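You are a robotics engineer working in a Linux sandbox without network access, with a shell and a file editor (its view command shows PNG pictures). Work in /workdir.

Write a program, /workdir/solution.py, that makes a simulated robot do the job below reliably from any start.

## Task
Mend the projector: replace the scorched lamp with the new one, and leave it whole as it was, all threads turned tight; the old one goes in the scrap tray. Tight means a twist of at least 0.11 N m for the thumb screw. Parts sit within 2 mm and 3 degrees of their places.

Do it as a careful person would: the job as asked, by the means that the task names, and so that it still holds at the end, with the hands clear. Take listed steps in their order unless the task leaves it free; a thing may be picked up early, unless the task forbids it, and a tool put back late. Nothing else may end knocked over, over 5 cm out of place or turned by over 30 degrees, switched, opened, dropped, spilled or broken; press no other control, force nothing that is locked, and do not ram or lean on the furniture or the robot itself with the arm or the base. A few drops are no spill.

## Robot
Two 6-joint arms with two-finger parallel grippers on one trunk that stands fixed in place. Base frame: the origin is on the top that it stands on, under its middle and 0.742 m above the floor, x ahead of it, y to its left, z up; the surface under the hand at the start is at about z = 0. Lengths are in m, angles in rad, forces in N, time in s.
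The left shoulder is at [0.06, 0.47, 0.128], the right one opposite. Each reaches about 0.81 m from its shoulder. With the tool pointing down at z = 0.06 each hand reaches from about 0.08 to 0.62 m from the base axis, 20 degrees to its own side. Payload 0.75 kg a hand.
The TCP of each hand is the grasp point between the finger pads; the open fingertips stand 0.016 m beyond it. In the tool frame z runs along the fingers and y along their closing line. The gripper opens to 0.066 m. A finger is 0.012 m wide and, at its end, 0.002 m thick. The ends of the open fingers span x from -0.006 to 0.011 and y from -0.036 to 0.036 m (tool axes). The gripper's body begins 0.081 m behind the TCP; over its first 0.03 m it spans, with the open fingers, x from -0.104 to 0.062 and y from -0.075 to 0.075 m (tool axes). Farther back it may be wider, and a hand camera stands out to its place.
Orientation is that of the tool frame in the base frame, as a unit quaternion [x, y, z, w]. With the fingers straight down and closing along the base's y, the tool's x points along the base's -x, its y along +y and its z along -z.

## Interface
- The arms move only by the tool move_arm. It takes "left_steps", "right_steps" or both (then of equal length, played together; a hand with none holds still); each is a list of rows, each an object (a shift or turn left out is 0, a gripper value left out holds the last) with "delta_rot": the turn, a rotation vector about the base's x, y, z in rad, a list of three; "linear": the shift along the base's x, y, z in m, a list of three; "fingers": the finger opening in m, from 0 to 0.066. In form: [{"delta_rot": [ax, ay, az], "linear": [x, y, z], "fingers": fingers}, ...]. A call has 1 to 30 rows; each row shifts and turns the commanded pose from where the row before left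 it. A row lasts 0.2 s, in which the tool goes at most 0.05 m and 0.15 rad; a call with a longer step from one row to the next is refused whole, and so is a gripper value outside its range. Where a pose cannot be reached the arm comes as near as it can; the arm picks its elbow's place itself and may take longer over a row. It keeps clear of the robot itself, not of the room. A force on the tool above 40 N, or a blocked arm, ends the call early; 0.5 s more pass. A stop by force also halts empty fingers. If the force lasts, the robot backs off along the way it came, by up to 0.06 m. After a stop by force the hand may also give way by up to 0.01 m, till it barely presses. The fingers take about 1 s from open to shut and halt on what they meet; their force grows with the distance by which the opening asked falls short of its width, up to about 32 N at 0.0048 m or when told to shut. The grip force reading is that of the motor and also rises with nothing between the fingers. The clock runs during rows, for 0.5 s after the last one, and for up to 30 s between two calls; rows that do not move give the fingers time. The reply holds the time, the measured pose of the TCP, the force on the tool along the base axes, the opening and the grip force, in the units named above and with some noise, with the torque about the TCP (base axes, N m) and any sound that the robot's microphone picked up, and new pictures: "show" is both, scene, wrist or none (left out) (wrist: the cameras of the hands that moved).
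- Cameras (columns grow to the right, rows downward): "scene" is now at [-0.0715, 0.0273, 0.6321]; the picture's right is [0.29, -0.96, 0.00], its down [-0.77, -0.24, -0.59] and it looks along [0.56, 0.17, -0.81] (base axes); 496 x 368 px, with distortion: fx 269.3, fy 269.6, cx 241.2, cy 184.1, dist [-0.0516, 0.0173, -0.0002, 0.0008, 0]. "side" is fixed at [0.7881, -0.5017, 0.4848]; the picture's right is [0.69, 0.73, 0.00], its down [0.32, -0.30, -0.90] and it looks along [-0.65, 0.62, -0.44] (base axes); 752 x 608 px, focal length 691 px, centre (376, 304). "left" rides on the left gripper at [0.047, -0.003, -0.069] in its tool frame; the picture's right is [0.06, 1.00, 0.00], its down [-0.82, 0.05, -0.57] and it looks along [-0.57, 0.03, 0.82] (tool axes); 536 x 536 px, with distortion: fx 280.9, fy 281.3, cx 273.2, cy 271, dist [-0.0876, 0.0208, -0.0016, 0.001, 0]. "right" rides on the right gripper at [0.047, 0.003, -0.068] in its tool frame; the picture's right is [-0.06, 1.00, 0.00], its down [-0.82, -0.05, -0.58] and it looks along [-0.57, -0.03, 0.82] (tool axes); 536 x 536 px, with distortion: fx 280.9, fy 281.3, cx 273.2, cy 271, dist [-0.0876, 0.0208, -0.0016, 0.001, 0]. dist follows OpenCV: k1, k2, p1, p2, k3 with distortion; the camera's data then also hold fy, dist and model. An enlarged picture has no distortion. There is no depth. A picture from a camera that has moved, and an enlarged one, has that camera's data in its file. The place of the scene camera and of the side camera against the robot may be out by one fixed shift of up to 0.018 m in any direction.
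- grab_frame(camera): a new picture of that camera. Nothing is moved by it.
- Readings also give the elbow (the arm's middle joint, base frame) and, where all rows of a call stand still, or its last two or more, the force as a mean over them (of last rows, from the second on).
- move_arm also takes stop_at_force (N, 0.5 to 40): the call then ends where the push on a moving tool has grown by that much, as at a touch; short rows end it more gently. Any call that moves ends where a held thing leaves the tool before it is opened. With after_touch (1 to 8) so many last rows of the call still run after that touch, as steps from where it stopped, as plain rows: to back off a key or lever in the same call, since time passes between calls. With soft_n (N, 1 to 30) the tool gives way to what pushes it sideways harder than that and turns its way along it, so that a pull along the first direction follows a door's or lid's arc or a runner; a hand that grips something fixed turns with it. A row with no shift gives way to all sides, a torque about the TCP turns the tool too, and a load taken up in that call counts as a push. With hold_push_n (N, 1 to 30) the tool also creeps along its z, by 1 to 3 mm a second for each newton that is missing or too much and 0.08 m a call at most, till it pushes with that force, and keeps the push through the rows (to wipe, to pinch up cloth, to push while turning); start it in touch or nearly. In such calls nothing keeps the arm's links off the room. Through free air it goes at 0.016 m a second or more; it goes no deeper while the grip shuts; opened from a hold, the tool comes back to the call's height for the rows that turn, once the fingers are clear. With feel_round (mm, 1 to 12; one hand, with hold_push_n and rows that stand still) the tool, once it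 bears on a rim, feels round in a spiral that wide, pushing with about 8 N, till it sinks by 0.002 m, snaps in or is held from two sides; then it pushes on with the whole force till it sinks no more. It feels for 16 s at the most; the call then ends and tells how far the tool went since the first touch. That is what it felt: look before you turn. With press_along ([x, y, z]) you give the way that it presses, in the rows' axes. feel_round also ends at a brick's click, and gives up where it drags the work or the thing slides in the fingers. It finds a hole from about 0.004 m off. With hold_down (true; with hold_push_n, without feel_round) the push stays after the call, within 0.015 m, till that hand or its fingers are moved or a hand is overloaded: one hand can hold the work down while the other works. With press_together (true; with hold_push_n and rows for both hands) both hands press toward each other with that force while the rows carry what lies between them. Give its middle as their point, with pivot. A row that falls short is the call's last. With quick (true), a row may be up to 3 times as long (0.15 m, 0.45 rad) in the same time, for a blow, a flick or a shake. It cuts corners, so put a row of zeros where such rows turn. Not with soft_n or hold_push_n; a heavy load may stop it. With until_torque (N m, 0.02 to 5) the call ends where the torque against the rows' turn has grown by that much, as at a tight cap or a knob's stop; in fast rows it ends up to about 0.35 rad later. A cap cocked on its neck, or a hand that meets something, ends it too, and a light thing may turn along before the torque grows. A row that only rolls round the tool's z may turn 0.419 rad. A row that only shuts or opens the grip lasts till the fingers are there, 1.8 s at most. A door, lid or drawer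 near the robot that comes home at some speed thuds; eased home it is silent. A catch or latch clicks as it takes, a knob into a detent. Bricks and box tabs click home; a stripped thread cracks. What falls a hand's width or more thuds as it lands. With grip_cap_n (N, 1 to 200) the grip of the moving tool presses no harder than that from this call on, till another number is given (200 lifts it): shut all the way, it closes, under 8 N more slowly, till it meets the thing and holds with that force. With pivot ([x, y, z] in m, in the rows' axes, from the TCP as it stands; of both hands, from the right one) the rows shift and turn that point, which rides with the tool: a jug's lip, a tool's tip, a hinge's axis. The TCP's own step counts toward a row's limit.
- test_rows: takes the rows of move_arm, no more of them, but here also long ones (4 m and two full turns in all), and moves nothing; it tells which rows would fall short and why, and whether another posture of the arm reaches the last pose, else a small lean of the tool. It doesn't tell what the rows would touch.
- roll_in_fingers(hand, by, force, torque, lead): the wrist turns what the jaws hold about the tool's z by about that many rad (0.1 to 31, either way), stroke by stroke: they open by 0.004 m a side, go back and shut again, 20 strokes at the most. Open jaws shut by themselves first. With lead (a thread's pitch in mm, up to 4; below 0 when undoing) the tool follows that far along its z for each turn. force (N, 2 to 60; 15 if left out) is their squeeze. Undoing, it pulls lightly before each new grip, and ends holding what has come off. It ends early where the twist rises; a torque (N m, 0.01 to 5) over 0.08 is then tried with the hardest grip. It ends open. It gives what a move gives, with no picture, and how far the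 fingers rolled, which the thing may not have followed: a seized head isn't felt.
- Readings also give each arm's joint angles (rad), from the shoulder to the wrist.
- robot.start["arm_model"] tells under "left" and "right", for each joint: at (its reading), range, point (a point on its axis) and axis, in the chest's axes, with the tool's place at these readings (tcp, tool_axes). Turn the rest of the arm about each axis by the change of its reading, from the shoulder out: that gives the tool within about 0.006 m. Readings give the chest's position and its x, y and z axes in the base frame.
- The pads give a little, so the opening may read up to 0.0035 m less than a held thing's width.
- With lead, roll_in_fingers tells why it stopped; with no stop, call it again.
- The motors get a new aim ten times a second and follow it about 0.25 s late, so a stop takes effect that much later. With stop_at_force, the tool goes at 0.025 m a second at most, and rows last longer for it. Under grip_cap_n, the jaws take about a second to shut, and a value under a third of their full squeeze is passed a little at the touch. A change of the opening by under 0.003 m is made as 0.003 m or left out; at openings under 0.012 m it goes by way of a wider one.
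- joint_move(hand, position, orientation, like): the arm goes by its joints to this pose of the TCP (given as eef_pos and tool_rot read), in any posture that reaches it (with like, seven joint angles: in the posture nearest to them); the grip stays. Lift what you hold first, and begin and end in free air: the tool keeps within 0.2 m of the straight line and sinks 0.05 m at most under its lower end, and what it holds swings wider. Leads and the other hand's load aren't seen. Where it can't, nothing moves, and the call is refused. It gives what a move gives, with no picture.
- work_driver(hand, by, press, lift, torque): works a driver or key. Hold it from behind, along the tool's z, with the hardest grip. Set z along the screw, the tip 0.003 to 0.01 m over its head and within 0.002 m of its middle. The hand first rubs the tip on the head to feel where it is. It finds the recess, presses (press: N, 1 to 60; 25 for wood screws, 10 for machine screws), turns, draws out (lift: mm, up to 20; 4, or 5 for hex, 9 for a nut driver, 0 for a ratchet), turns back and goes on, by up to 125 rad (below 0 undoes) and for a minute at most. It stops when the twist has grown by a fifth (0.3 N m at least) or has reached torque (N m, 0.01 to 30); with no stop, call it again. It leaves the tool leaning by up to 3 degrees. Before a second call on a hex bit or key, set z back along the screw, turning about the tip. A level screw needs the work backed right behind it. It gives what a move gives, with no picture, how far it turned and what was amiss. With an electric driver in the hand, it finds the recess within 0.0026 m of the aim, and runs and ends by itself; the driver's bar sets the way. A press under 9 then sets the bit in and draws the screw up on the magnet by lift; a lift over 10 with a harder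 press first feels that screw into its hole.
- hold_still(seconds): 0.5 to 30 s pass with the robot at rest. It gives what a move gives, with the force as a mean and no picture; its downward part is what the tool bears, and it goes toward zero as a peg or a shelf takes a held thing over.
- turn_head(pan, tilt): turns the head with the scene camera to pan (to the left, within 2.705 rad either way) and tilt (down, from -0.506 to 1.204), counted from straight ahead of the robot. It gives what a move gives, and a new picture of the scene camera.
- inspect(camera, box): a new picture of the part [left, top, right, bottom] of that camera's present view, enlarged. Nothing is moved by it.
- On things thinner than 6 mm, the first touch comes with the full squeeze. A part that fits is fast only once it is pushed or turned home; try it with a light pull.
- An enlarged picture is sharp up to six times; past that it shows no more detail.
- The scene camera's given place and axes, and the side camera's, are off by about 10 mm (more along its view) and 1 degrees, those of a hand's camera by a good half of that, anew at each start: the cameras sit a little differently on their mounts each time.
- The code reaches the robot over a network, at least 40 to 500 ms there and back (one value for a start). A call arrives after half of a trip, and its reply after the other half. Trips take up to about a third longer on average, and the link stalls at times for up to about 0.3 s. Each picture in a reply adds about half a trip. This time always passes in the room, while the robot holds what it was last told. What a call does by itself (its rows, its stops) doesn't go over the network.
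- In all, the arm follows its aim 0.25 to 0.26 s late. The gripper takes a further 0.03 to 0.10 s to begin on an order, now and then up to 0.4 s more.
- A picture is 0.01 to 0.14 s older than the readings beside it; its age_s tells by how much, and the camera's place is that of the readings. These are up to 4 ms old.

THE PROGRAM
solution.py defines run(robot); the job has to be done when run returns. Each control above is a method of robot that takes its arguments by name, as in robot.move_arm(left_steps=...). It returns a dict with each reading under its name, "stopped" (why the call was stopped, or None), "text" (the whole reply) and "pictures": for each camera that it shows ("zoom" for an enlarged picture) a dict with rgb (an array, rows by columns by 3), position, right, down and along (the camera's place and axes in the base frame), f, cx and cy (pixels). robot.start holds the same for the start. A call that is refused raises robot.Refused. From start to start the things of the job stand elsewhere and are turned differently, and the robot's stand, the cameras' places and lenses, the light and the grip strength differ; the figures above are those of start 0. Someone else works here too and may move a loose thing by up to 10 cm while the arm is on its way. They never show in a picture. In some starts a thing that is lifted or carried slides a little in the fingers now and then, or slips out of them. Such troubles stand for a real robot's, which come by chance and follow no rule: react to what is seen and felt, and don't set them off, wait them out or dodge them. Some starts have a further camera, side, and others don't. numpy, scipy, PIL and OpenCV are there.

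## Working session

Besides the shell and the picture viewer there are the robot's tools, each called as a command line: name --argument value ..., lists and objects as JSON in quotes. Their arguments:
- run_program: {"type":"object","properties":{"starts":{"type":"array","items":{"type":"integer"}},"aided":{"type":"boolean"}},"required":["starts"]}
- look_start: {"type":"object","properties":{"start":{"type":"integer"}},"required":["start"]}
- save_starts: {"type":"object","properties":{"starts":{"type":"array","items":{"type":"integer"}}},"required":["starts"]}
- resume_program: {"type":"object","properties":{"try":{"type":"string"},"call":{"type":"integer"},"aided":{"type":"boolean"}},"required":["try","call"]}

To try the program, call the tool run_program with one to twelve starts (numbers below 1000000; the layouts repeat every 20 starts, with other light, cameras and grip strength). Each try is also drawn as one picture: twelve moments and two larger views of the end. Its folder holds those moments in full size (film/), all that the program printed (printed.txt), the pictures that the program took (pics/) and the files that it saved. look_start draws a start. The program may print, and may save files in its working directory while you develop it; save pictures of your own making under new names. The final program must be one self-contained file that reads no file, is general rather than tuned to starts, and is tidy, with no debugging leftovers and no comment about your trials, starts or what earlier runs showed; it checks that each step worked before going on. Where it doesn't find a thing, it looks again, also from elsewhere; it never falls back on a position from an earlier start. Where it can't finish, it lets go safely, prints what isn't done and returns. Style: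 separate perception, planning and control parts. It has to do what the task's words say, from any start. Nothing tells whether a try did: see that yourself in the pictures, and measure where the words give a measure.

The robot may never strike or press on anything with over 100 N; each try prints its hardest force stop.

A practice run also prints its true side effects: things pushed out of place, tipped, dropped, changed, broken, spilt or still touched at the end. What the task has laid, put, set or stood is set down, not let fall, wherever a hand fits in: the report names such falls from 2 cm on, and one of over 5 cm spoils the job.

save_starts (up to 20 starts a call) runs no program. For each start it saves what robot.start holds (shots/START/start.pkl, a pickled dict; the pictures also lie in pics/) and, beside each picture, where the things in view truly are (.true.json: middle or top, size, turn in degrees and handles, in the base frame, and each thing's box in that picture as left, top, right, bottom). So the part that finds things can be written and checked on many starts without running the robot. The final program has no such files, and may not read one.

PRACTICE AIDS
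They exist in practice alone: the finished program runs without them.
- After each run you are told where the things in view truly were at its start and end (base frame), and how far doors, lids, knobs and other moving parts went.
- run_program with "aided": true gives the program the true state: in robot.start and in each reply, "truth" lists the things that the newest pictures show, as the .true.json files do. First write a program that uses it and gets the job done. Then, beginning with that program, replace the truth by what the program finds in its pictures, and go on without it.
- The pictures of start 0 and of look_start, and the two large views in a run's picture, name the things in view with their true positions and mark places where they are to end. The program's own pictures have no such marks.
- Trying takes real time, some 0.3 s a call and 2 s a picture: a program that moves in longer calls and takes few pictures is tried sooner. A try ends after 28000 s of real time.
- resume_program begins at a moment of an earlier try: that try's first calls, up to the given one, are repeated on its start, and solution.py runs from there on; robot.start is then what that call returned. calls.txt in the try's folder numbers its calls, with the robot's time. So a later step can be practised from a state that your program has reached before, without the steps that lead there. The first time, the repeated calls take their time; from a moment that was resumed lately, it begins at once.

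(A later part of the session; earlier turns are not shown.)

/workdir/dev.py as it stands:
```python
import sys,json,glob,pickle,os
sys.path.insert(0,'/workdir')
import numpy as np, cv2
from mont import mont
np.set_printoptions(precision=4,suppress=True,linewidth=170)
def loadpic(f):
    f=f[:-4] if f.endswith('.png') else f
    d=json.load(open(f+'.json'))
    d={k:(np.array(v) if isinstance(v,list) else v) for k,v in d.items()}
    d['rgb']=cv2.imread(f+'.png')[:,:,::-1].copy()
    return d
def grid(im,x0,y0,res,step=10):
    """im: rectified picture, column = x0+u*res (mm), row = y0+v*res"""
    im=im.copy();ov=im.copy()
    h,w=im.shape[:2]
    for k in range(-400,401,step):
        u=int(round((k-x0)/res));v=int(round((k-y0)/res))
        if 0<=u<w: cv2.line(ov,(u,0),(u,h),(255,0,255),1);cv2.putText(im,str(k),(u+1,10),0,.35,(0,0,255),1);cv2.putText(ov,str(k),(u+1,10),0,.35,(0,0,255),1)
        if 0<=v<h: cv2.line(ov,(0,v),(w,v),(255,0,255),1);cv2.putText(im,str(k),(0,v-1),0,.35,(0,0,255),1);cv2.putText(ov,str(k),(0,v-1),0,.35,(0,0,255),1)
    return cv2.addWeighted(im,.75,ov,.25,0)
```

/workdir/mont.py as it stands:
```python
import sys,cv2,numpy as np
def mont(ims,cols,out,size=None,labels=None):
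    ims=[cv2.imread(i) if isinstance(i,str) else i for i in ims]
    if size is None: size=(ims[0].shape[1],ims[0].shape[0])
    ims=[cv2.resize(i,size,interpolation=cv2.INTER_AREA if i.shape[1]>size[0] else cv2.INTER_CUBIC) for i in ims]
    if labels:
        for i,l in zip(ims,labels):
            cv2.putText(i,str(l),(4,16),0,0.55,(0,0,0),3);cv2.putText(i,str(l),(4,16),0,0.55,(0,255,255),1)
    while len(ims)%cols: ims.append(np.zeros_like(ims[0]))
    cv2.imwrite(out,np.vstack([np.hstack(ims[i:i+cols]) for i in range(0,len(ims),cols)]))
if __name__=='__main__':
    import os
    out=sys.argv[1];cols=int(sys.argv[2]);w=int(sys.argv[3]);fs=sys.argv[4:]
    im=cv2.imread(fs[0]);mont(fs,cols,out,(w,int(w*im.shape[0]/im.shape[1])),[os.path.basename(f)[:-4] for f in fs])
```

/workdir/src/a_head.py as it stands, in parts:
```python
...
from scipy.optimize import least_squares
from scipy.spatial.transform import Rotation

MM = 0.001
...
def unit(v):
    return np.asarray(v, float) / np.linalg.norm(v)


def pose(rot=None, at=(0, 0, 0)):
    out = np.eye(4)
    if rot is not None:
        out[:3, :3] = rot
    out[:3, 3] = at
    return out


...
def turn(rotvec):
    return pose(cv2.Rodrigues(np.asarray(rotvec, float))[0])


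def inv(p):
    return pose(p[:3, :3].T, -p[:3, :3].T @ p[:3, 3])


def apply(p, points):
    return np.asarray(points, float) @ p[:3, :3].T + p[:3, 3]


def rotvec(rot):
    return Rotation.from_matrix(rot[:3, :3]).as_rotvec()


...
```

View /workdir/v/a.png

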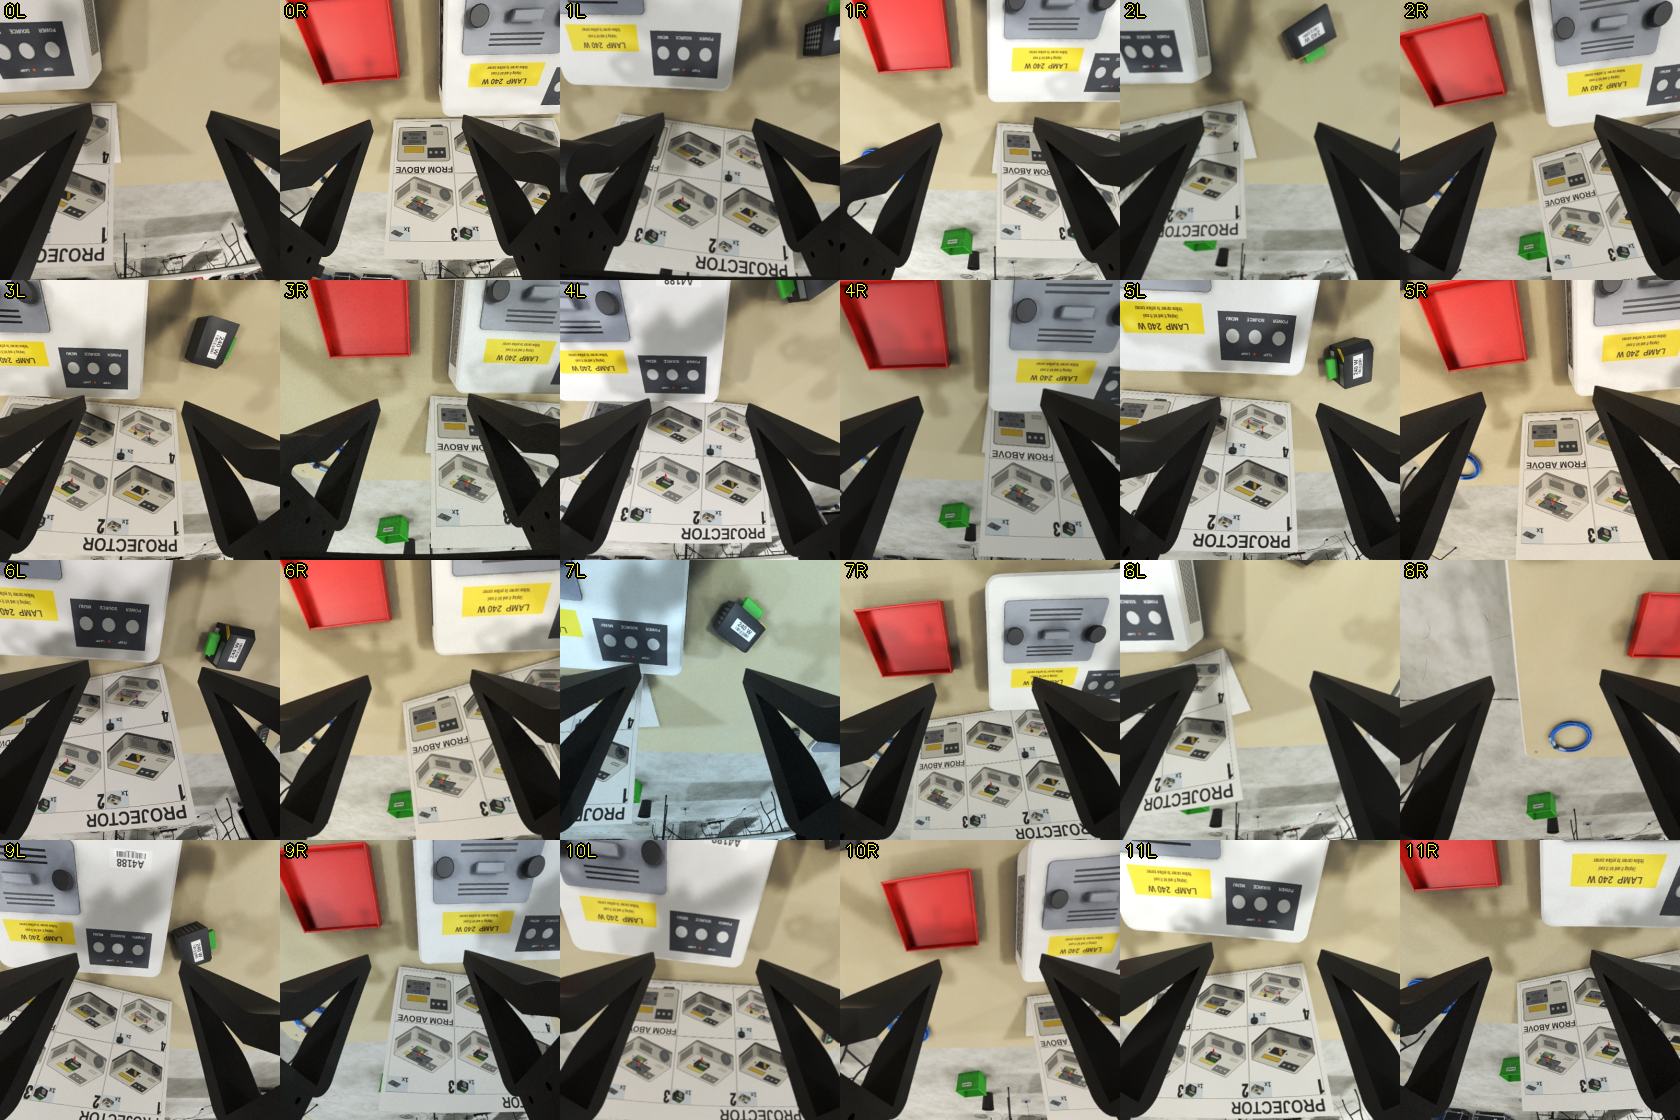

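```bash
cd /workdir; sed -i 's/^from scipy.spatial.transform import Rotation/from scipy.spatial import ConvexHull\nfrom scipy.spatial.transform import Rotation/' src/a_head.py; cat > src/b_fit.py <<'E'


# ----------------------------------------------------------------------------------------------
# Perception: fitting the edges of a known shape to pictures
# ----------------------------------------------------------------------------------------------

LIGHT, BLUE, GREEN, YELLOW, RED = range(5)


class Picture:
    """One camera picture with its lens, its reported pose and colour channels to find edges in."""

    def __init__(self, data):
        self.rgb = np.asarray(data["rgb"], np.float32)
        self.height, self.width = self.rgb.shape[:2]
        self.focal = np.array([data["f"], data.get("fy", data["f"])], float)
        self.centre = np.array([data["cx"], data["cy"]], float) - 0.5
        self.dist = np.array(data.get("dist", np.zeros(5)), float)
        axes = np.column_stack([data["right"], data["down"], data["along"]])
        self.reported = pose(Rotation.from_matrix(axes).as_matrix(), data["position"])
        r, g, b = np.moveaxis(self.rgb, 2, 0)
        self.channels = [(r + g + b) / 3, b.copy(), 2 * (g - (r + b) / 2) - np.abs(r - b) / 2,
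                         np.minimum(r, g) - b, r - np.maximum(g, b)]
        self._cache = {}

    def project(self, points):
        """Pixels of points given in the camera's frame."""
        depth = np.maximum(points[..., 2], 1e-4)
        x, y = np.clip(points[..., 0] / depth, -3, 3), np.clip(points[..., 1] / depth, -3, 3)
        k1, k2, p1, p2, k3 = self.dist
        r2 = x * x + y * y
        gain = 1 + r2 * (k1 + r2 * (k2 + r2 * k3))
        return self.centre + self.focal * np.stack(
            [x * gain + 2 * p1 * x * y + p2 * (r2 + 2 * x * x),
             y * gain + 2 * p2 * x * y + p1 * (r2 + 2 * y * y)], -1)

    def rays(self, pixels):
        """Directions of pixels in the camera's frame."""
        pixels = np.atleast_2d(np.asarray(pixels, float))
        rays = np.c_[(pixels - self.centre) / self.focal, np.ones(len(pixels))]
        for _ in range(8):
            rays[:, :2] += (pixels - self.project(rays)) / self.focal
        return rays

    def inside(self, pixels, margin=2):
        return np.all((pixels > margin) & (pixels < [self.width - 1 - margin, self.height - 1 - margin]), -1)

    def smooth(self, channel, blur):
        if (channel, blur) not in self._cache:
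            self._cache[channel, blur] = cv2.GaussianBlur(self.channels[channel], (0, 0), blur)
        return self._cache[channel, blur]

    def sample(self, channel, pixels, blur=0.6):
        pixels = np.asarray(pixels, np.float32).reshape(-1, *np.shape(pixels)[-2:])
        return cv2.remap(self.smooth(channel, blur), pixels[..., 0].copy(), pixels[..., 1].copy(),
                         cv2.INTER_LINEAR, borderMode=cv2.BORDER_REPLICATE)

    def slopes(self, blur):
        """For each channel the direction in which it rises; the length saturates at 1 on clear edges."""
        if ("slopes", blur) not in self._cache:
            floor = (self.smooth(LIGHT, 2 * blur) + 25) * 0.05 / blur
            out = []
            for channel in range(len(self.channels)):
                dy, dx = np.gradient(self.smooth(channel, blur))
                out.append(np.dstack([dx, dy]) / np.sqrt(dx * dx + dy * dy + floor * floor)[..., None])
            self._cache["slopes", blur] = np.pad(np.array(out), [(0, 0), (1, 1), (1, 1), (0, 0)])
        return self._cache["slopes", blur]


class Shape:
    """Edge points of a rigid thing, and convex blocks that hide what lies behind them.

    Each edge point holds its place, its tangent, the side on which its colour channel is higher and
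    the normals of the two faces that meet there; it shows when just one of these faces the camera.
    Shapes are drawn in millimetres and kept in metres.
    """

    def __init__(self, *parts):
        self.edges = np.concatenate([np.zeros((0, 5, 3))] + [p.edges for p in parts])
        self.channel = np.concatenate([np.zeros(0, int)] + [p.channel for p in parts])
        self.blocks = [block for p in parts for block in p.blocks]

    def placed(self, where):
        out = Shape(self)
        out.edges = self.edges @ where[:3, :3].T
        out.edges[:, 0] += where[:3, 3]
        out.blocks = [block @ inv(where) for block in self.blocks]
        return out

    def bare(self):
        """The blocks alone, for a thing that only stands in the way."""
        out = Shape()
        out.blocks = list(self.blocks)
        return out

    def showing(self, eye):
        """Which edge points are seen from the point eye."""
        view = eye - self.edges[:, 0]
        view /= np.linalg.norm(view, axis=1, keepdims=True)
        facing = np.einsum("nkj,nj->nk", self.edges[:, 3:], view)
        seen = (facing[:, 0] > 1e-6) != (facing[:, 1] > 1e-6)
        seen[seen] = ~self.hides(self.edges[seen, 0], eye)
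        return seen

    def hides(self, points, eye):
        """Which points lie behind a block, seen from the point eye."""
        hidden = np.zeros(len(points), bool)
        for block in self.blocks:
            at_point = points @ block[:, :3].T + block[:, 3] + 0.05 * MM
            at_eye = block[:, :3] @ eye + block[:, 3] + 0.05 * MM
            with np.errstate(divide="ignore", invalid="ignore"):
                crossing = at_point / (at_point - at_eye)
            enters = np.where(at_point > 0, np.where(at_eye > 0, np.inf, crossing), 0).max(1)
            leaves = np.where((at_point <= 0) & (at_eye > 0), crossing, 1).min(1)
            hidden |= enters < leaves
        return hidden


def line(a, b, side, channel, faces=(Z, (0, 0, 0)), step=2.0, trim=0.0):
    """An edge from a to b whose channel is higher toward side."""
    a, b = np.asarray(a, float), np.asarray(b, float)
    length = np.linalg.norm(b - a)
    count = max(1, int((length - 2 * trim) / step + 0.37))
    out = Shape()
    out.edges = np.tile([a, unit(b - a), unit(side), faces[0], faces[1]], (count, 1, 1))
    out.edges[:, 0] = MM * (a + np.outer(trim + (np.arange(count) + 0.5) / count * (length - 2 * trim), unit(b - a)))
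    out.channel = np.full(count, channel)
    return out


def patch(corners, channel, higher_inside, step=2.0, trim=0.0):
    """The border of a flat printed patch; the corners run anticlockwise, seen from outside."""
    corners = np.asarray(corners, float)
    normal = unit(np.cross(corners[1] - corners[0], corners[2] - corners[1]))
    sign = 1 if higher_inside else -1
    return Shape(*[line(a, b, sign * np.cross(normal, b - a), channel, (normal, np.zeros(3)), step, trim)
                   for a, b in zip(corners, np.roll(corners, -1, 0))])


def block(corners):
    out = Shape()
    out.blocks = [np.unique(ConvexHull(MM * np.asarray(corners, float)).equations.round(7), axis=0)]
    return out


def solid(rings, channel, higher_inside, step=2.0, skip_foot=False):
    """The outline of a convex body stacked from level, anticlockwise rings of corners."""
    rings = np.asarray(rings, float)
    ahead = np.roll(rings, -1, 1)
    walls = np.cross(ahead[:-1] - rings[:-1], rings[1:] - rings[:-1])
    walls /= np.linalg.norm(walls, axis=2, keepdims=True)
    count = rings.shape[1]
    layers = np.concatenate([np.tile(-Z, (1, count, 1)), walls, np.tile(Z, (1, count, 1))])
    sign = -1 if higher_inside else 1
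    parts = [block(rings.reshape(-1, 3))]
    for k in range(len(rings)):
        for i in range(count):
            if k or not skip_foot:
                faces = layers[k, i], layers[k + 1, i]
                parts.append(line(rings[k, i], ahead[k, i], sign * sum(faces), channel, faces, step))
            if k + 1 < len(rings):
                faces = walls[k, i - 1], walls[k, i]
                parts.append(line(rings[k, i], rings[k + 1, i], sign * sum(faces), channel, faces, step))
    return Shape(*parts)


def rectangle(x0, x1, y0, y1, z, radius=0.0, cuts=4):
    """Anticlockwise corners of a level rectangle, rounded if a radius is given."""
    corners = []
    for k, (x, y) in enumerate([(x1 - radius, y1 - radius), (x0 + radius, y1 - radius),
                                (x0 + radius, y0 + radius), (x1 - radius, y0 + radius)]):
        for a in (k + np.linspace(0, 1, cuts + 1 if radius else 1)) * np.pi / 2:
            corners.append((x + radius * np.cos(a), y + radius * np.sin(a), z))
    return np.array(corners)


def circle(x, y, z, radius, cuts=24):
    a = (np.arange(cuts) + 0.5) * 2 * np.pi / cuts
    return np.c_[x + radius * np.cos(a), y + radius * np.sin(a), np.full(cuts, z)]


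class View:
    """A picture, the pose of its camera in some frame, and what stands in the way in that frame."""

    def __init__(self, picture, camera, obstacles=None):
        self.picture, self.camera = picture, camera
        self.obstacles = obstacles or Shape()

    def pixels(self, points):
        return self.picture.project(apply(inv(self.camera), points))

    def on_level(self, pixels, height):
        """Where the rays of pixels meet a level plane."""
        rays = self.picture.rays(pixels) @ self.camera[:3, :3].T
        return self.camera[:3, 3] + rays * ((height - self.camera[2, 3]) / rays[:, 2:])

    def outline(self, shape, where):
        """Indices, pixels and picture normals (toward the higher side) of the edge points in sight."""
        eye = self.camera[:3, 3]
        index = np.flatnonzero(shape.showing(apply(inv(where), eye)))
        to_camera = inv(self.camera) @ where
        points = apply(to_camera, shape.edges[index, 0])
        tangent, side = np.moveaxis(shape.edges[index, 1:3] @ to_camera[:3, :3].T, 1, 0)
        pixels = self.picture.project(points)
        along = self.picture.project(points + 1e-4 * tangent) - pixels
        normals = along[:, ::-1] * [1, -1] / (np.linalg.norm(along, axis=1, keepdims=True) + 1e-12)
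        normals *= np.sign(np.sum(normals * (self.picture.project(points + 1e-4 * side) - pixels), 1))[:, None]
        keep = (points[:, 2] > 0.01) & self.picture.inside(pixels)
        keep[keep] = ~self.obstacles.hides(apply(where, shape.edges[index[keep], 0]), eye)
        return index[keep], pixels[keep], normals[keep]

    def offsets(self, channels, pixels, normals, reach):
        """How far along each normal the clearest rising edge lies, and a weight for its clearness."""
        steps = np.arange(-reach - 1, reach + 1.01, 0.5)
        along = normals[:, None, ::-1] * [1, -1]
        profile = np.zeros((len(pixels), len(steps)))
        for channel in np.unique(channels):
            pick = channels == channel
            across = pixels[pick, None] + normals[pick, None] * steps[:, None]
            profile[pick] = sum(self.picture.sample(channel, across + k * along[pick]) for k in (-1, 0, 1)) / 3
        rise = profile[:, 2:] - profile[:, :-2]
        steps = steps[1:-1]
        peaks = np.where((rise[:, 1:-1] >= rise[:, :-2]) & (rise[:, 1:-1] > rise[:, 2:]), rise[:, 1:-1], 0)
        best = 1 + np.argmax(peaks * (1 - 0.6 * (steps[1:-1] / reach) ** 2), 1)
        rows = np.arange(len(pixels))
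        before, top, after = rise[rows, best - 1], rise[rows, best], rise[rows, best + 1]
        fine = np.clip(0.5 * (after - before) / np.maximum(2 * top - before - after, 1e-6), -0.5, 0.5)
        contrast = peaks[rows, best - 1] / (self.picture.sample(LIGHT, pixels, 2.0)[0] + 25)
        return steps[best] + 0.5 * fine, np.clip((contrast - 0.025) / 0.04, 0, 1)

    def best_shift(self, shape, where, reach, blur=1.5):
        """Score and size of the picture shift within reach that best lays the outline on edges."""
        index, pixels, normals = self.outline(shape, where)
        if len(index) < 10:
            return -1.0, np.zeros(2)
        thin = slice(None, None, max(1, len(index) // 200))
        channels, pixels, normals = shape.channel[index[thin]], pixels[thin], normals[thin]
        steps = np.arange(-int(reach / blur), int(reach / blur) + 1) * blur
        u = np.clip(np.rint(pixels[:, :1] + steps).astype(int) + 1, 0, self.picture.width + 1)
        v = np.clip(np.rint(pixels[:, 1:] + steps).astype(int) + 1, 0, self.picture.height + 1)
        slopes = self.picture.slopes(blur)[channels[:, None, None], v[:, :, None], u[:, None, :]]
        scores = np.mean(np.maximum(np.einsum("nvuk,nk->nvu", slopes, normals.astype(np.float32)), 0) ** 3, 0)
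        row, column = np.unravel_index(np.argmax(scores), scores.shape)
        return scores[row, column], np.array([steps[column], steps[row]])


class Fit:
    """A fitted pose, the share and count of edge points that agree with it, and its spread."""

    def __init__(self, where, share, count, spread):
        self.pose, self.share, self.count, self.spread = where, share, count, spread


def nudged(where, step):
    """A pose shifted and turned along its own axes."""
    return where @ pose(turn(step[3:])[:3, :3], step[:3])


def refine(views, shape, start, slack, reaches=(8, 5, 3, 2, 2), prior=None):
    """Pose of a shape near start that lays its edges on the pictures' edges.

    slack holds how far the pose may be expected to shift and turn from prior along its own axes.
    """
    where, prior = start, start if prior is None else prior
    stiffness = np.diag(1 / np.asarray(slack, float) ** 2)
    for reach in reaches:
        rows, misses, weights = [], [], []
        for view in views:
            index, pixels, normals = view.outline(shape, where)
            if len(index) == 0:
                continue
            miss, weight = view.offsets(shape.channel[index], pixels, normals, reach)
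            points = shape.edges[index, 0]
            pull = np.stack([np.sum((view.pixels(apply(where, points + 1e-5 * axis)) - pixels) * normals, 1) / 1e-5
                             for axis in np.eye(3)], 1)
            rows.append(np.c_[pull, np.cross(points, pull)])
            misses.append(miss)
            weights.append(weight)
        if not rows:
            return Fit(start, 0.0, 0, np.asarray(slack, float))
        rows, misses, weights = np.concatenate(rows), np.concatenate(misses), np.concatenate(weights)
        drift = inv(prior) @ where
        drift = np.r_[drift[:3, 3], rotvec(drift)]
        step = np.zeros(6)
        for width in np.geomspace(1.5 * reach, max(0.5 * reach, 1.0), 6):
            trust = weights * np.maximum(1 - ((misses - rows @ step) / width) ** 2, 0) ** 2
            normal = rows.T @ (rows * trust[:, None]) + stiffness
            step = np.linalg.solve(normal, rows.T @ (trust * misses) - stiffness @ drift)
        where = nudged(where, step)
    agree = weights * (np.abs(misses - rows @ step) < 0.8)
    return Fit(where, agree.mean(), agree.sum(), np.sqrt(np.diag(np.linalg.inv(normal))))


def swung(view, where, shift_px):
    """A pose swung about the camera so that its picture moves by about shift_px."""
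    tilt = shift_px / view.picture.focal
    return view.camera @ turn([-tilt[1], tilt[0], 0]) @ inv(view.camera) @ where


def slid(view, where, shift_px):
    """A pose slid level so that its picture moves by shift_px."""
    start = view.pixels(where[:3, 3])
    return pose(where[:3, :3], view.on_level(start + shift_px, where[2, 3])[0])


def search(views, shape, guesses, slack, reach, move=swung, keep=3, blur=1.5, prior=None):
    """The best fit from several guessed poses, each first shifted by up to reach pixels."""
    scored = []
    for guess in guesses:
        score, shift_px = views[0].best_shift(shape, guess, reach, blur)
        scored.append((score, move(views[0], guess, shift_px)))
    scored.sort(key=lambda item: -item[0])
    fits = [refine(views, shape, start, slack, prior=prior) for _, start in scored[:keep]]
    return max(fits, key=lambda fit: fit.share * np.sqrt(fit.count))
E
cat >> dev.py <<'E'
def load(*names):
    import inspect
    g=inspect.stack()[1].frame.f_globals
    fs=sorted(glob.glob('/workdir/src/*.py'))
    for f in fs:
        if not names or os.path.basename(f)[0] in names[0]:
            exec(compile(open(f).read(),f,'exec'),g)
def draw(view,shape,where,scale=2,crop=None,gamma=1.0,im=None):
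    idx,px,n=view.outline(shape,where)
    if im is None:
        im=(255*(view.picture.rgb[:,:,::-1]/255.)**gamma).astype('u1')
        im=cv2.resize(im,None,fx=scale,fy=scale,interpolation=cv2.INTER_CUBIC)
    if len(idx):
        m,w=view.offsets(shape.channel[idx],px,n,2)
        for p,mm,ww in zip(px,m,w):
            q=((p+.5)*scale-.5)*8
            cv2.circle(im,(int(q[0]),int(q[1])),8,(0,255,0) if abs(mm)<.8 and ww>.5 else (0,0,255),-1,cv2.LINE_AA,3)
    if crop is not None:
        x0,y0,x1,y1=[int(c*scale) for c in crop];im=im[y0:y1,x0:x1]
    return im
def bundle(make,params,obs,refine,slack,rounds=4,prior=3.0,reach=2,fixed=()):
    """make(params,ob)->Shape; obs: list of dict(views=[(view,ob_extra)],pose). Returns params."""
    names=[k for k in params if k not in fixed];params=dict(params)
    for it in range(rounds):
        H=np.eye(len(names))/prior**2;b=np.zeros(len(names));cache={};res=[]
        for ob in obs:
            A=[];B=[];M=[];W=[]
            for view,extra in ob['views']:
                if extra not in cache:
                    s0=make(params,extra);D=[]
                    for k in names:
                        s1=make({**params,k:params[k]+1e-3},extra)
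                        D.append((s1.edges[:,0]-s0.edges[:,0])/1e-3 if s1.edges.shape==s0.edges.shape else 0*s0.edges[:,0])
                    cache[extra]=s0,np.array(D)
                s0,D=cache[extra];where=ob['pose']
                idx,px,n=view.outline(s0,where)
                if len(idx)==0: continue
                m,w=view.offsets(s0.channel[idx],px,n,reach)
                P=s0.edges[idx,0]
                pull=np.stack([np.sum((view.pixels((P+1e-5*a)@where[:3,:3].T+where[:3,3])-px)*n,1)/1e-5 for a in np.eye(3)],1)
                A.append(np.c_[pull,np.cross(P,pull)]);B.append(np.einsum('knj,nj->nk',D[:,idx],pull));M.append(m);W.append(w/(1+(m/(.25*reach))**2))
            A,B,M,W=map(np.concatenate,(A,B,M,W))
            Haa=A.T@(A*W[:,None])+np.diag(1/np.asarray(ob.get('slack',slack))**2);Hab=A.T@(B*W[:,None]);ba=A.T@(W*M)
            Hi=np.linalg.inv(Haa)
            H+=B.T@(B*W[:,None])-Hab.T@Hi@Hab;b+=B.T@(W*M)-Hab.T@Hi@ba
            ob['_']=Hi,Hab,ba;res.append(np.sqrt((W*M*M).sum()/W.sum()))
        d=np.linalg.solve(H,b)
        for k,x in zip(names,d): params[k]+=x
        for ob in obs:
            Hi,Hab,ba=ob['_'];s=Hi@(ba-Hab@d);T=np.eye(4);T[:3,:3]=cv2.Rodrigues(s[3:])[0];T[:3,3]=s[:3];ob['pose']=ob['pose']@T
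    sd=np.sqrt(np.diag(np.linalg.inv(H)))*.5
    print('rms',np.round(np.mean(res),3),' '.join(f'{k}={params[k]:.2f}({s:.2f})' for k,s in zip(names,sd)))
    return params
E
python3 - <<'E'
from dev import *
load('ab')
p=Picture(loadpic('runs/003_start3/pics/065_right'))
Rc=np.c_[[-0.06,0.9982,0],[-0.8176,-0.0492,-0.5736],[-0.5726,-0.0344,0.8192]]
def tri(a,b,sg):
    ra,rb=(p.rays([a,b])@Rc.T)
    # c + la*ra = P + sg*32.8*Y ; c + lb*rb = P+sg*10.45*Y
    l=np.linalg.lstsq(np.c_[ra,-rb],sg*22.35*Y,rcond=None)[0]
    return l[0]*ra-sg*32.8*Y
pts={'A':((187.5,229.5),(244.5,225),-1),'B':((193,250),(248,247),-1),'D':((111.5,462),(201.5,464),-1),'E':((89,346),(190,346),-1),'F':((173,269),(237,264),-1),
'A+':((360,218),(301,221.5),1),'B+':((358,239),(300,243),1),'D+':((454,455),(357,461),1),'F+':((378,258),(311,262),1),'E+':((463,331),(353,340),1),
'hole':((14,430),(145,433),-1),'hole3':((85,485),(187,489),-1),'G':((110,482),(203,486),-1)}
o=(tri(*pts['A'])+tri(*pts['A+'])+tri(*pts['B'])+tri(*pts['B+']))/4-[0,0,16]
print('cam',-o)
for k,v in pts.items(): print(k,tri(*v)-o)
E
```

```text
cam [ 50.4721   2.8861 -80.5889]
A [ 3.658  -0.2449 16.8741]
B [-5.1887  0.1516 16.1578]
D [-21.307   -7.6958 -55.2389]
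E [  6.8814  -6.1808 -42.9598]
F [-1.7795 -1.8442 -2.0234]
A+ [ 4.4802  0.3792 16.8954]
B+ [-2.9495 -0.2859 14.0727]
D+ [-20.9409   7.2998 -55.6626]
F+ [-1.1406  2.0602 -2.5536]
E+ [  7.3645   5.6475 -43.3656]
hole [  8.2846  -8.615  -61.5082]
hole3 [-15.6468  -8.178  -61.8454]
G [-22.5224  -6.8592 -59.1156]
```

```bash
cd /workdir; cat > fitfing.py <<'E'
from dev import *
load('ab')
def make(q,w):
    parts=[]
    for s in(-1,1):
        P=lambda x,y,z:(x+q['x0'],s*(w*500+y),z)
        A=P(q['ax'],q['ay'],16);B=P(-q['ax'],q['by'],q['bz']);C=P(q['cx'],q['cy'],-48);A2=P(q['a2x'],q['a2y'],14);O=P(q['ox'],q['oy'],-20)
        f=(unit([1,0,-1]),np.zeros(3))
        parts+=[line(A,B,Z,LIGHT,f,0.5,1.0),line(B,C,-X-s*Y,LIGHT,f,1.5,1.5),line(A2,O,s*Y+Z+X,LIGHT,f,1.0)]
    return Shape(*parts)
q=dict(x0=0,ax=4.3,ay=0,by=0,bz=15.8,cx=-22.5,cy=6,a2x=4.3,a2y=2.5,ox=7.5,oy=18)
def nominal(h):
    s=1 if h=='left' else -1
    return pose(Rotation.from_matrix(np.c_[[s*0.06,0.9982,0],[-0.8176,s*0.0492,-0.5736],[-0.5726,s*0.0344,0.8192]]).as_matrix(),[0.047,-s*0.003,-0.0687])
slack=[.008,.005,.008,.01,.01,.01]
def initial(p,h,w):
    v=View(p,nominal(h));al=v.camera[:3,2]
    return v,search([v],make(q,w),[pose(at=al*d) for d in np.arange(-.018,.0181,.003)],slack,20,move=lambda v,g,s:pose(at=g[:3,3]+v.camera[:3,:2]@(s/v.picture.focal*.09)),prior=np.eye(4))
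obs=[]
v,f=initial(Picture(loadpic('runs/003_start3/pics/065_right')),'right',.0656)
print(f.share,f.pose)
ob=dict(pose=f.pose,views=[(v,.0656)]+[(View(Picture(loadpic(f'runs/003_start3/pics/{n}_right')),nominal('right')),w) for n,w in(('060',.04),('061',.0209),('062',.0099))],slack=[.01,.01,.01,.01,.002,.01])
for r in(10,6,4,2): q=bundle(make,q,[ob],refine,slack,reach=r,fixed=('x0',))
obs=[ob]
for s in range(20):
    for h in('left','right'):
        v,f=initial(Picture(loadpic(f'shots/{s}/pics/000_{h}')),h,.066)
        obs.append(dict(pose=f.pose,views=[(v,.066)],h=h,s=s));v.picture._cache={}
        print(s,h,round(f.share,2),np.r_[f.pose[:3,3]*1e3,np.degrees(rotvec(f.pose))].round(1))
for r in(2,2): q=bundle(make,q,obs,refine,slack,reach=r,fixed=('x0',))
E=np.array([np.r_[(inv(o['pose'])@o['views'][0][0].camera)[:3,3]*1e3-o['views'][0][0].camera[:3,3]*1e3,np.degrees(rotvec(inv(o['pose'])))] for o in obs[1:]])
for k in(0,1): print(E[k::2].mean(0),E[k::2].std(0))
al=nominal('left')[:3,:3]
print((E[:,:3]@al).mean(0),(E[:,:3]@al).std(0))
mont([draw(v,make(q,w),o['pose'],2,(0,180,536,536),.5) for o in obs[:3] for v,w in o['views']],2,'v/a.png',(800,531))
E
python3 fitfing.py
```

```text
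0.6465475196537193 [[ 0.9989  0.0003  0.0473 -0.0051]
 [-0.0005  1.      0.0022  0.0002]
 [-0.0473 -0.0023  0.9989  0.0128]
 [ 0.      0.      0.      1.    ]]
rms 0.855 ax=1.26(0.65) ay=0.13(0.23) by=0.02(0.08) bz=14.02(1.11) cx=-20.38(0.65) cy=6.31(0.10) a2x=-5.01(0.85) a2y=23.25(0.24) ox=11.21(0.85) oy=13.78(0.23)
rms 0.412 ax=1.71(0.68) ay=0.10(0.23) by=0.00(0.07) bz=14.98(1.04) cx=-21.09(0.71) cy=6.36(0.09) a2x=-5.60(0.85) a2y=23.13(0.29) ox=11.45(0.85) oy=12.93(0.26)
rms 0.294 ax=1.90(0.75) ay=0.01(0.21) by=-0.02(0.07) bz=15.79(0.98) cx=-21.49(0.80) cy=6.40(0.09) a2x=-5.57(0.81) a2y=22.84(0.29) ox=11.53(0.81) oy=12.67(0.25)
rms 0.167 ax=1.76(0.77) ay=0.00(0.22) by=-0.03(0.07) bz=15.90(0.99) cx=-21.43(0.83) cy=6.42(0.09) a2x=-5.87(0.80) a2y=22.73(0.29) ox=11.61(0.80) oy=12.54(0.26)
0 left 0.49 [ 9.7  3.7 -3.   0.   2.6 -0.4]
0 right 0.62 [ 2.  -4.4  5.5  0.3  2.1  0.8]
1 left 0.72 [ 2.6  4.4  7.4 -0.5  2.6 -0.2]
1 right 0.87 [-5.7  2.9 21.4  0.   1.9 -0.3]
2 left 0.81 [ 4.3 -2.1  4.1 -0.6  2.8 -0.2]
2 right 0.88 [-0.9  1.2 15.2  0.2  2.8 -0.7]
3 left 0.88 [-2.2 -5.7 17.7  0.4  2.5  0.5]
3 right 0.81 [ 2.   0.1  7.6 -0.3  2.5 -0.2]
4 left 0.74 [-4.8 -2.3 17.8 -0.1  1.9 -0.5]
4 right 0.54 [ 8.4 -0.6 -5.5 -0.1  2.8 -0.3]
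5 left 0.76 [-3.   4.7 17.4 -0.5  2.7 -0.3]
5 right 0.55 [  8.6   0.8 -11.3  -0.7   3.1   0.4]
6 left 0.54 [ 8.2  0.7 -3.4  0.3  2.6  0.1]
6 right 0.61 [ 1.2 -1.5  6.5  0.1  2.7  0.6]
7 left 0.51 [ 9.  -3.5 -2.3  1.   2.4  0.4]
7 right 0.88 [-2.9  0.3 16.6 -0.2  2.3 -0.2]
8 left 0.52 [ 8.6 -5.7 -0.9 -0.   2.6 -0.1]
8 right 0.57 [ 3.7  2.8  2.5  0.2  2.3 -0. ]
9 left 0.63 [ 2.9 -6.7  1.2  0.3  2.1 -0.5]
9 right 0.51 [ 5.6  0.5  1.9 -0.6  2.9  0.1]
10 left 0.77 [ 5.6 -1.6  3.5 -0.8  3.4 -1.4]
10 right 0.83 [ 6.5  5.  -3.4 -0.4  3.1 -0.2]
11 left 0.53 [ 5.6  1.5 -0.9 -0.5  3.3  0.2]
11 right 0.62 [ 0.2 -1.   6.2  0.5  2.9  0.6]
12 left 0.54 [ 5.   2.3  4.9 -0.3  2.9  0.2]
12 right 0.75 [ 4.3 -1.5  1.5  0.4  2.6 -0. ]
13 left 0.55 [ 1.  -0.4  7.7  0.3  2.7 -0.8]
13 right 0.62 [ 3.6 -3.2 -4.8 -0.2  2.5 -0.4]
14 left 0.76 [-6.   3.1 19.8 -0.2  1.9 -1.1]
14 right 0.72 [ 2.8 -3.3  8.3 -0.4  2.6  0.2]
15 left 0.88 [ 0.5 -3.3 12.8  0.7  2.8  0.5]
15 right 0.63 [ 1.1 -5.9 13.1  0.3  2.4  0.8]
16 left 0.71 [ 5.   2.   2.1 -0.3  2.3 -0.3]
16 right 0.75 [ 4.5 -0.1  5.9 -0.9  3.1 -1.4]
17 left 0.8 [ 1.8 -0.4 10.3 -0.5  2.9 -1.3]
17 right 0.81 [ 0.9  3.4  6.1 -0.4  2.4 -1. ]
18 left 0.81 [-0.2 -0.6 12.6  0.3  2.8 -0.3]
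18 right 0.74 [-6.2 -2.9 12.3 -0.3  2.7  0.4]
19 left 0.82 [ 4.7 -0.   2.6 -0.9  2.8 -1.8]
19 right 0.86 [ 6.7  2.3 -4.2  0.1  3.  -0.1]
rms 0.215 ax=1.38(0.50) ay=0.17(0.22) by=-0.07(0.06) bz=16.00(0.67) cx=-21.18(0.52) cy=6.32(0.06) a2x=-5.07(0.52) a2y=19.99(0.26) ox=10.10(0.52) oy=15.07(0.20)
rms 0.206 ax=1.13(0.58) ay=0.33(0.62) by=-0.12(0.10) bz=16.50(1.06) cx=-21.13(0.53) cy=6.33(0.07) a2x=-4.45(0.49) a2y=17.95(0.34) ox=8.96(0.49) oy=18.29(0.32)
[ 0.6606  0.8773 -5.6568  0.0948 -2.7068  0.3372] [4.6408 2.9766 7.299  0.6511 0.3234 0.8125]
[ 1.1451  0.8519 -3.768   0.2521 -2.7296  0.2604] [4.1979 3.1355 8.238  0.5757 0.3865 0.973 ]
[ 0.9171  2.0074 -4.3473] [3.0836 2.2858 8.7013]
```

View /workdir/v/a.png

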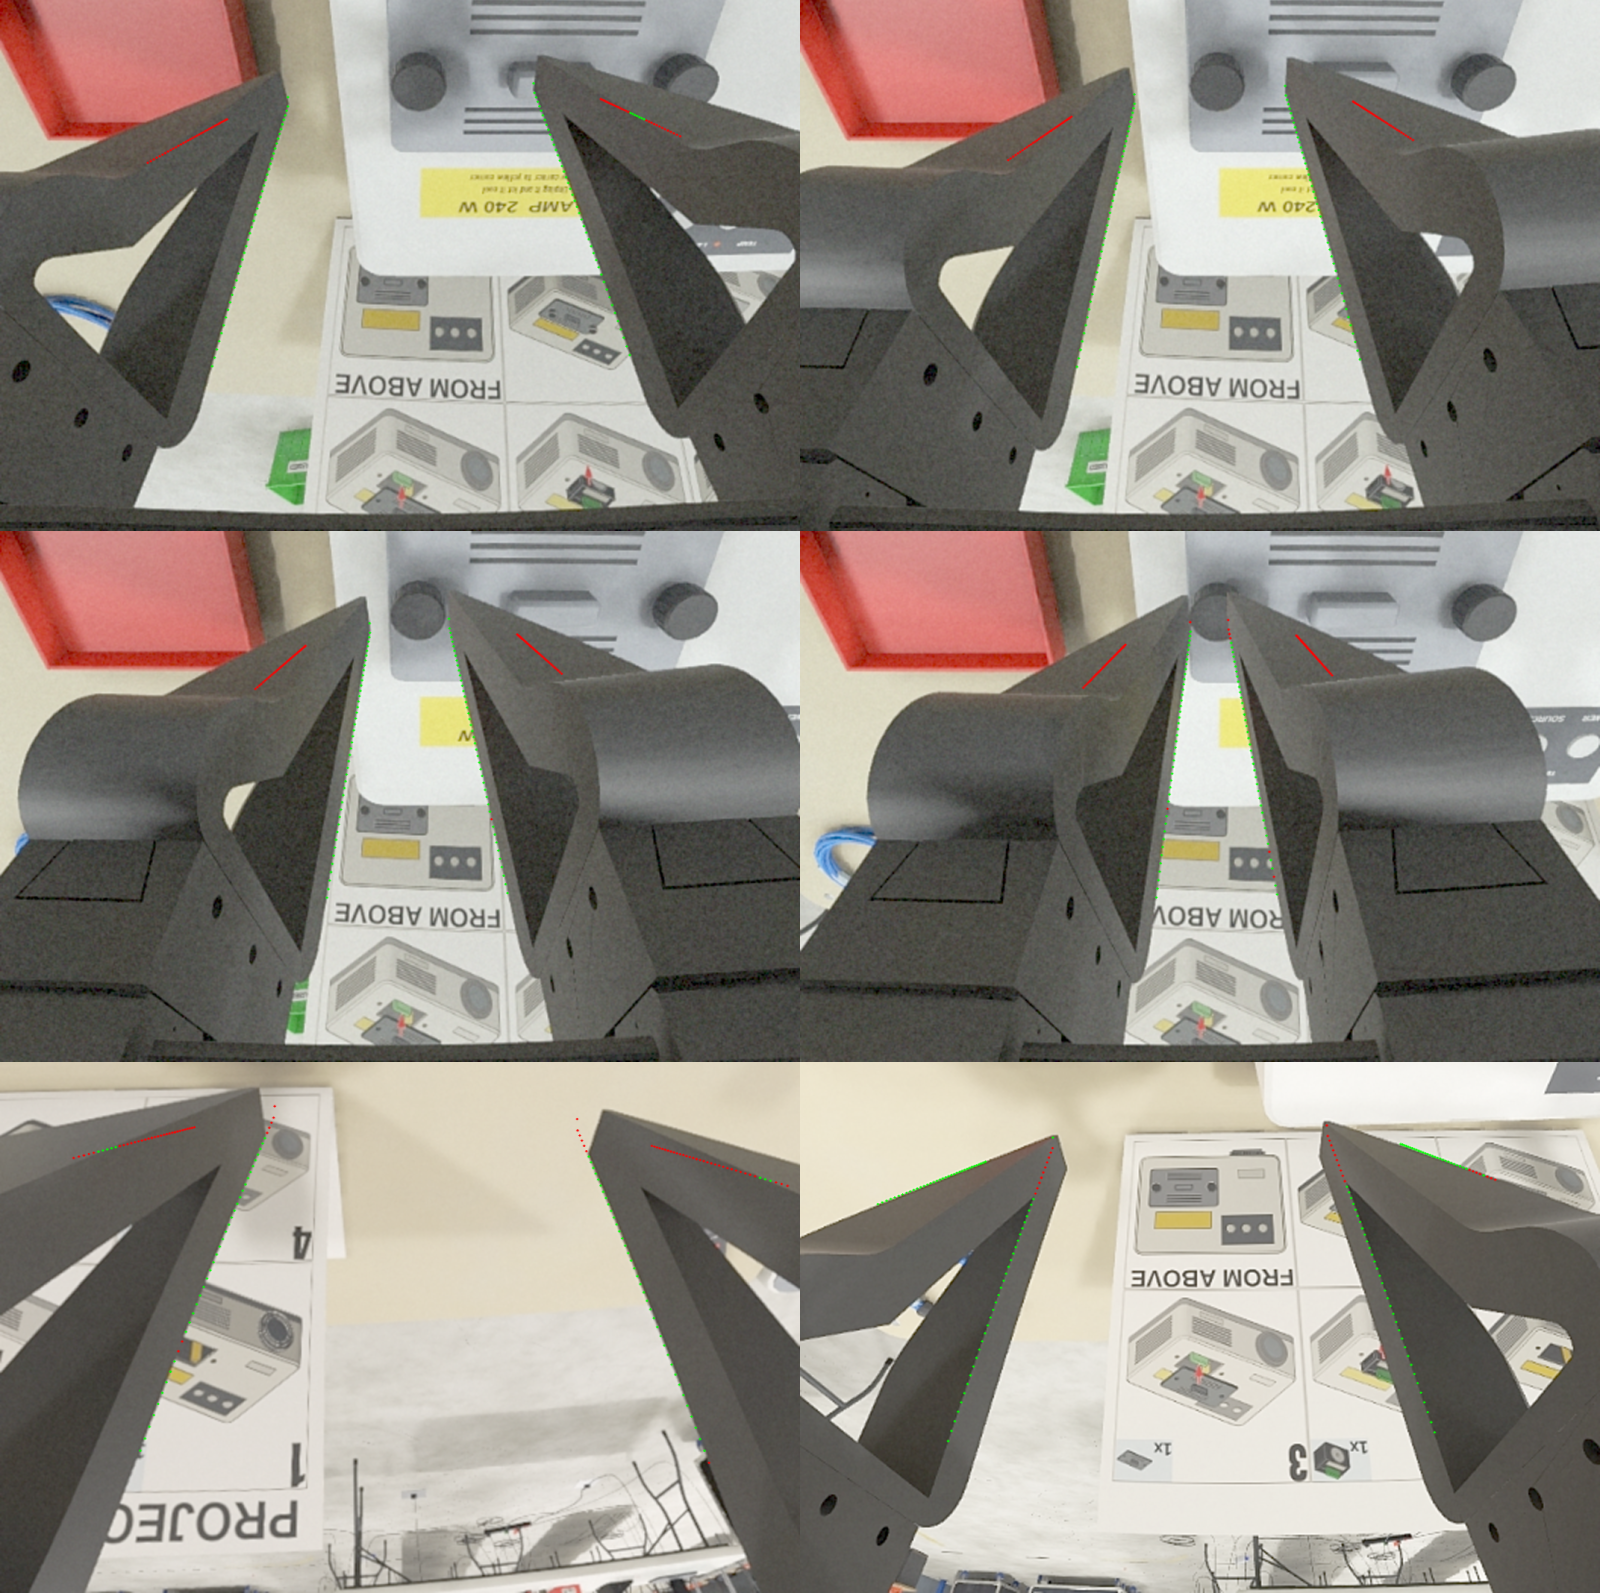

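```bash
cd /workdir; python3 - <<'E'
from dev import *
load('ab')
p=Picture(loadpic('runs/003_start3/pics/065_right'))
Rc=np.c_[[-0.06,0.9982,0],[-0.8176,-0.0492,-0.5736],[-0.5726,-0.0344,0.8192]]
c=np.array([50.47,2.886,-80.59])
def ln(L,zs):
    A=[];b=[]
    for a,e,s,w in L:
        n=unit(np.cross(*(p.rays([a,e])@Rc.T)))
        # n.(x, s*(w/2+y), z) = n.c
        A.append([n[0],s*n[1],n[2]]);b.append(n@c-n[1]*s*w/2)
    A=np.array(A);b=np.array(b)
    for z in zs: print(z,np.linalg.lstsq(A[:,:2],b-A[:,2]*z,rcond=None)[:2])
ln([((184,230),(20,296),-1,65.6),((242,225),(110,290),-1,20.9),((364,219),(536,270),1,65.6),((304,222),(437,275),1,20.9)],[16,14,0,-20,-40])
ln([((193,250),(133,457),-1,65.6),((248,247),(210,462),-1,20.9),((358,239),(433,450),1,65.6),((300,243),(350,460),1,20.9)],[16,14,0,-20,-48])
E
```

```text
16 (array([3.5492, 3.3511]), array([0.1129]))
14 (array([3.9556, 4.2972]), array([0.1073]))
0 (array([ 6.8002, 10.9197]), array([0.0723]))
-20 (array([10.8639, 20.3804]), array([0.0357]))
-40 (array([14.9276, 29.8412]), array([0.0147]))
16 (array([-4.2514, -0.1999]), array([0.5043]))
14 (array([-5.0625,  0.0445]), array([0.4631]))
0 (array([-10.7403,   1.755 ]), array([0.2344]))
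-20 (array([-18.8514,   4.1987]), array([0.0886]))
-48 (array([-30.2069,   7.6198]), array([0.2422]))
```

```bash
cd /workdir; sed -i 's/^q=dict.*/q=dict(x0=0,ax=4.25,ay=0,by=0,bz=15.8,cx=-30.2,cy=7.6,a2x=3.95,a2y=4.3,ox=10.86,oy=20.4)/; s/for r in(10,6,4,2): q/for r in(3,2): q/; s/^        print(s,h,round.*/        print(s,h[0],round(f.share,2),end="; ")/' fitfing.py; python3 fitfing.py
```

```text
0.8184814206098308 [[ 0.9998 -0.0218 -0.0016  0.    ]
 [ 0.0218  0.9998 -0.0048  0.0034]
 [ 0.0017  0.0047  1.      0.0044]
 [ 0.      0.      0.      1.    ]]
rms 0.665 ax=6.59(0.71) ay=-0.40(0.15) by=0.83(0.09) bz=19.67(0.66) cx=-29.90(0.84) cy=7.20(0.10) a2x=6.25(0.68) a2y=-2.25(0.57) ox=10.73(0.68) oy=20.08(0.60)
rms 0.307 ax=7.29(0.73) ay=-0.30(0.14) by=0.79(0.11) bz=19.15(0.71) cx=-30.41(0.86) cy=7.06(0.12) a2x=5.08(0.68) a2y=-1.21(0.47) ox=11.66(0.68) oy=14.81(0.43)
0 l 0.88; 0 r 0.8; 1 l 0.84; 1 r 0.73; 2 l 0.75; 2 r 0.83; 3 l 0.73; 3 r 0.84; 4 l 0.7; 4 r 0.79; 5 l 0.82; 5 r 0.85; 6 l 0.95; 6 r 0.85; 7 l 0.93; 7 r 0.84; 8 l 0.94; 8 r 0.85; 9 l 0.67; 9 r 0.84; 10 l 0.83; 10 r 0.82; 11 l 0.93; 11 r 0.83; 12 l 0.7; 12 r 0.84; 13 l 0.84; 13 r 0.84; 14 l 0.72; 14 r 0.84; 15 l 0.83; 15 r 0.84; 16 l 0.77; 16 r 0.75; 17 l 0.83; 17 r 0.7; 18 l 0.83; 18 r 0.83; 19 l 0.78; 19 r 0.75; rms 0.196 ax=6.85(0.49) ay=0.60(0.10) by=0.02(0.07) bz=14.57(0.27) cx=-29.09(0.50) cy=6.26(0.09) a2x=3.84(0.49) a2y=-0.62(0.22) ox=10.94(0.49) oy=14.05(0.21)
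rms 0.178 ax=6.58(0.47) ay=0.54(0.11) by=-0.29(0.07) bz=13.99(0.28) cx=-28.49(0.46) cy=5.84(0.09) a2x=3.70(0.50) a2y=-0.39(0.23) ox=10.81(0.50) oy=14.28(0.21)
[-6.8341  1.6861  2.8502  0.1198 -0.3279  0.4787] [4.5341 3.686  5.8955 0.5928 0.3326 0.8994]
[-4.1807  0.9517 -2.6186  0.2312 -0.278   0.1485] [3.8168 3.7539 7.2554 0.4499 0.2699 0.7522]
[0.986  4.5016 3.2936] [3.7451 3.3542 7.694 ]
```

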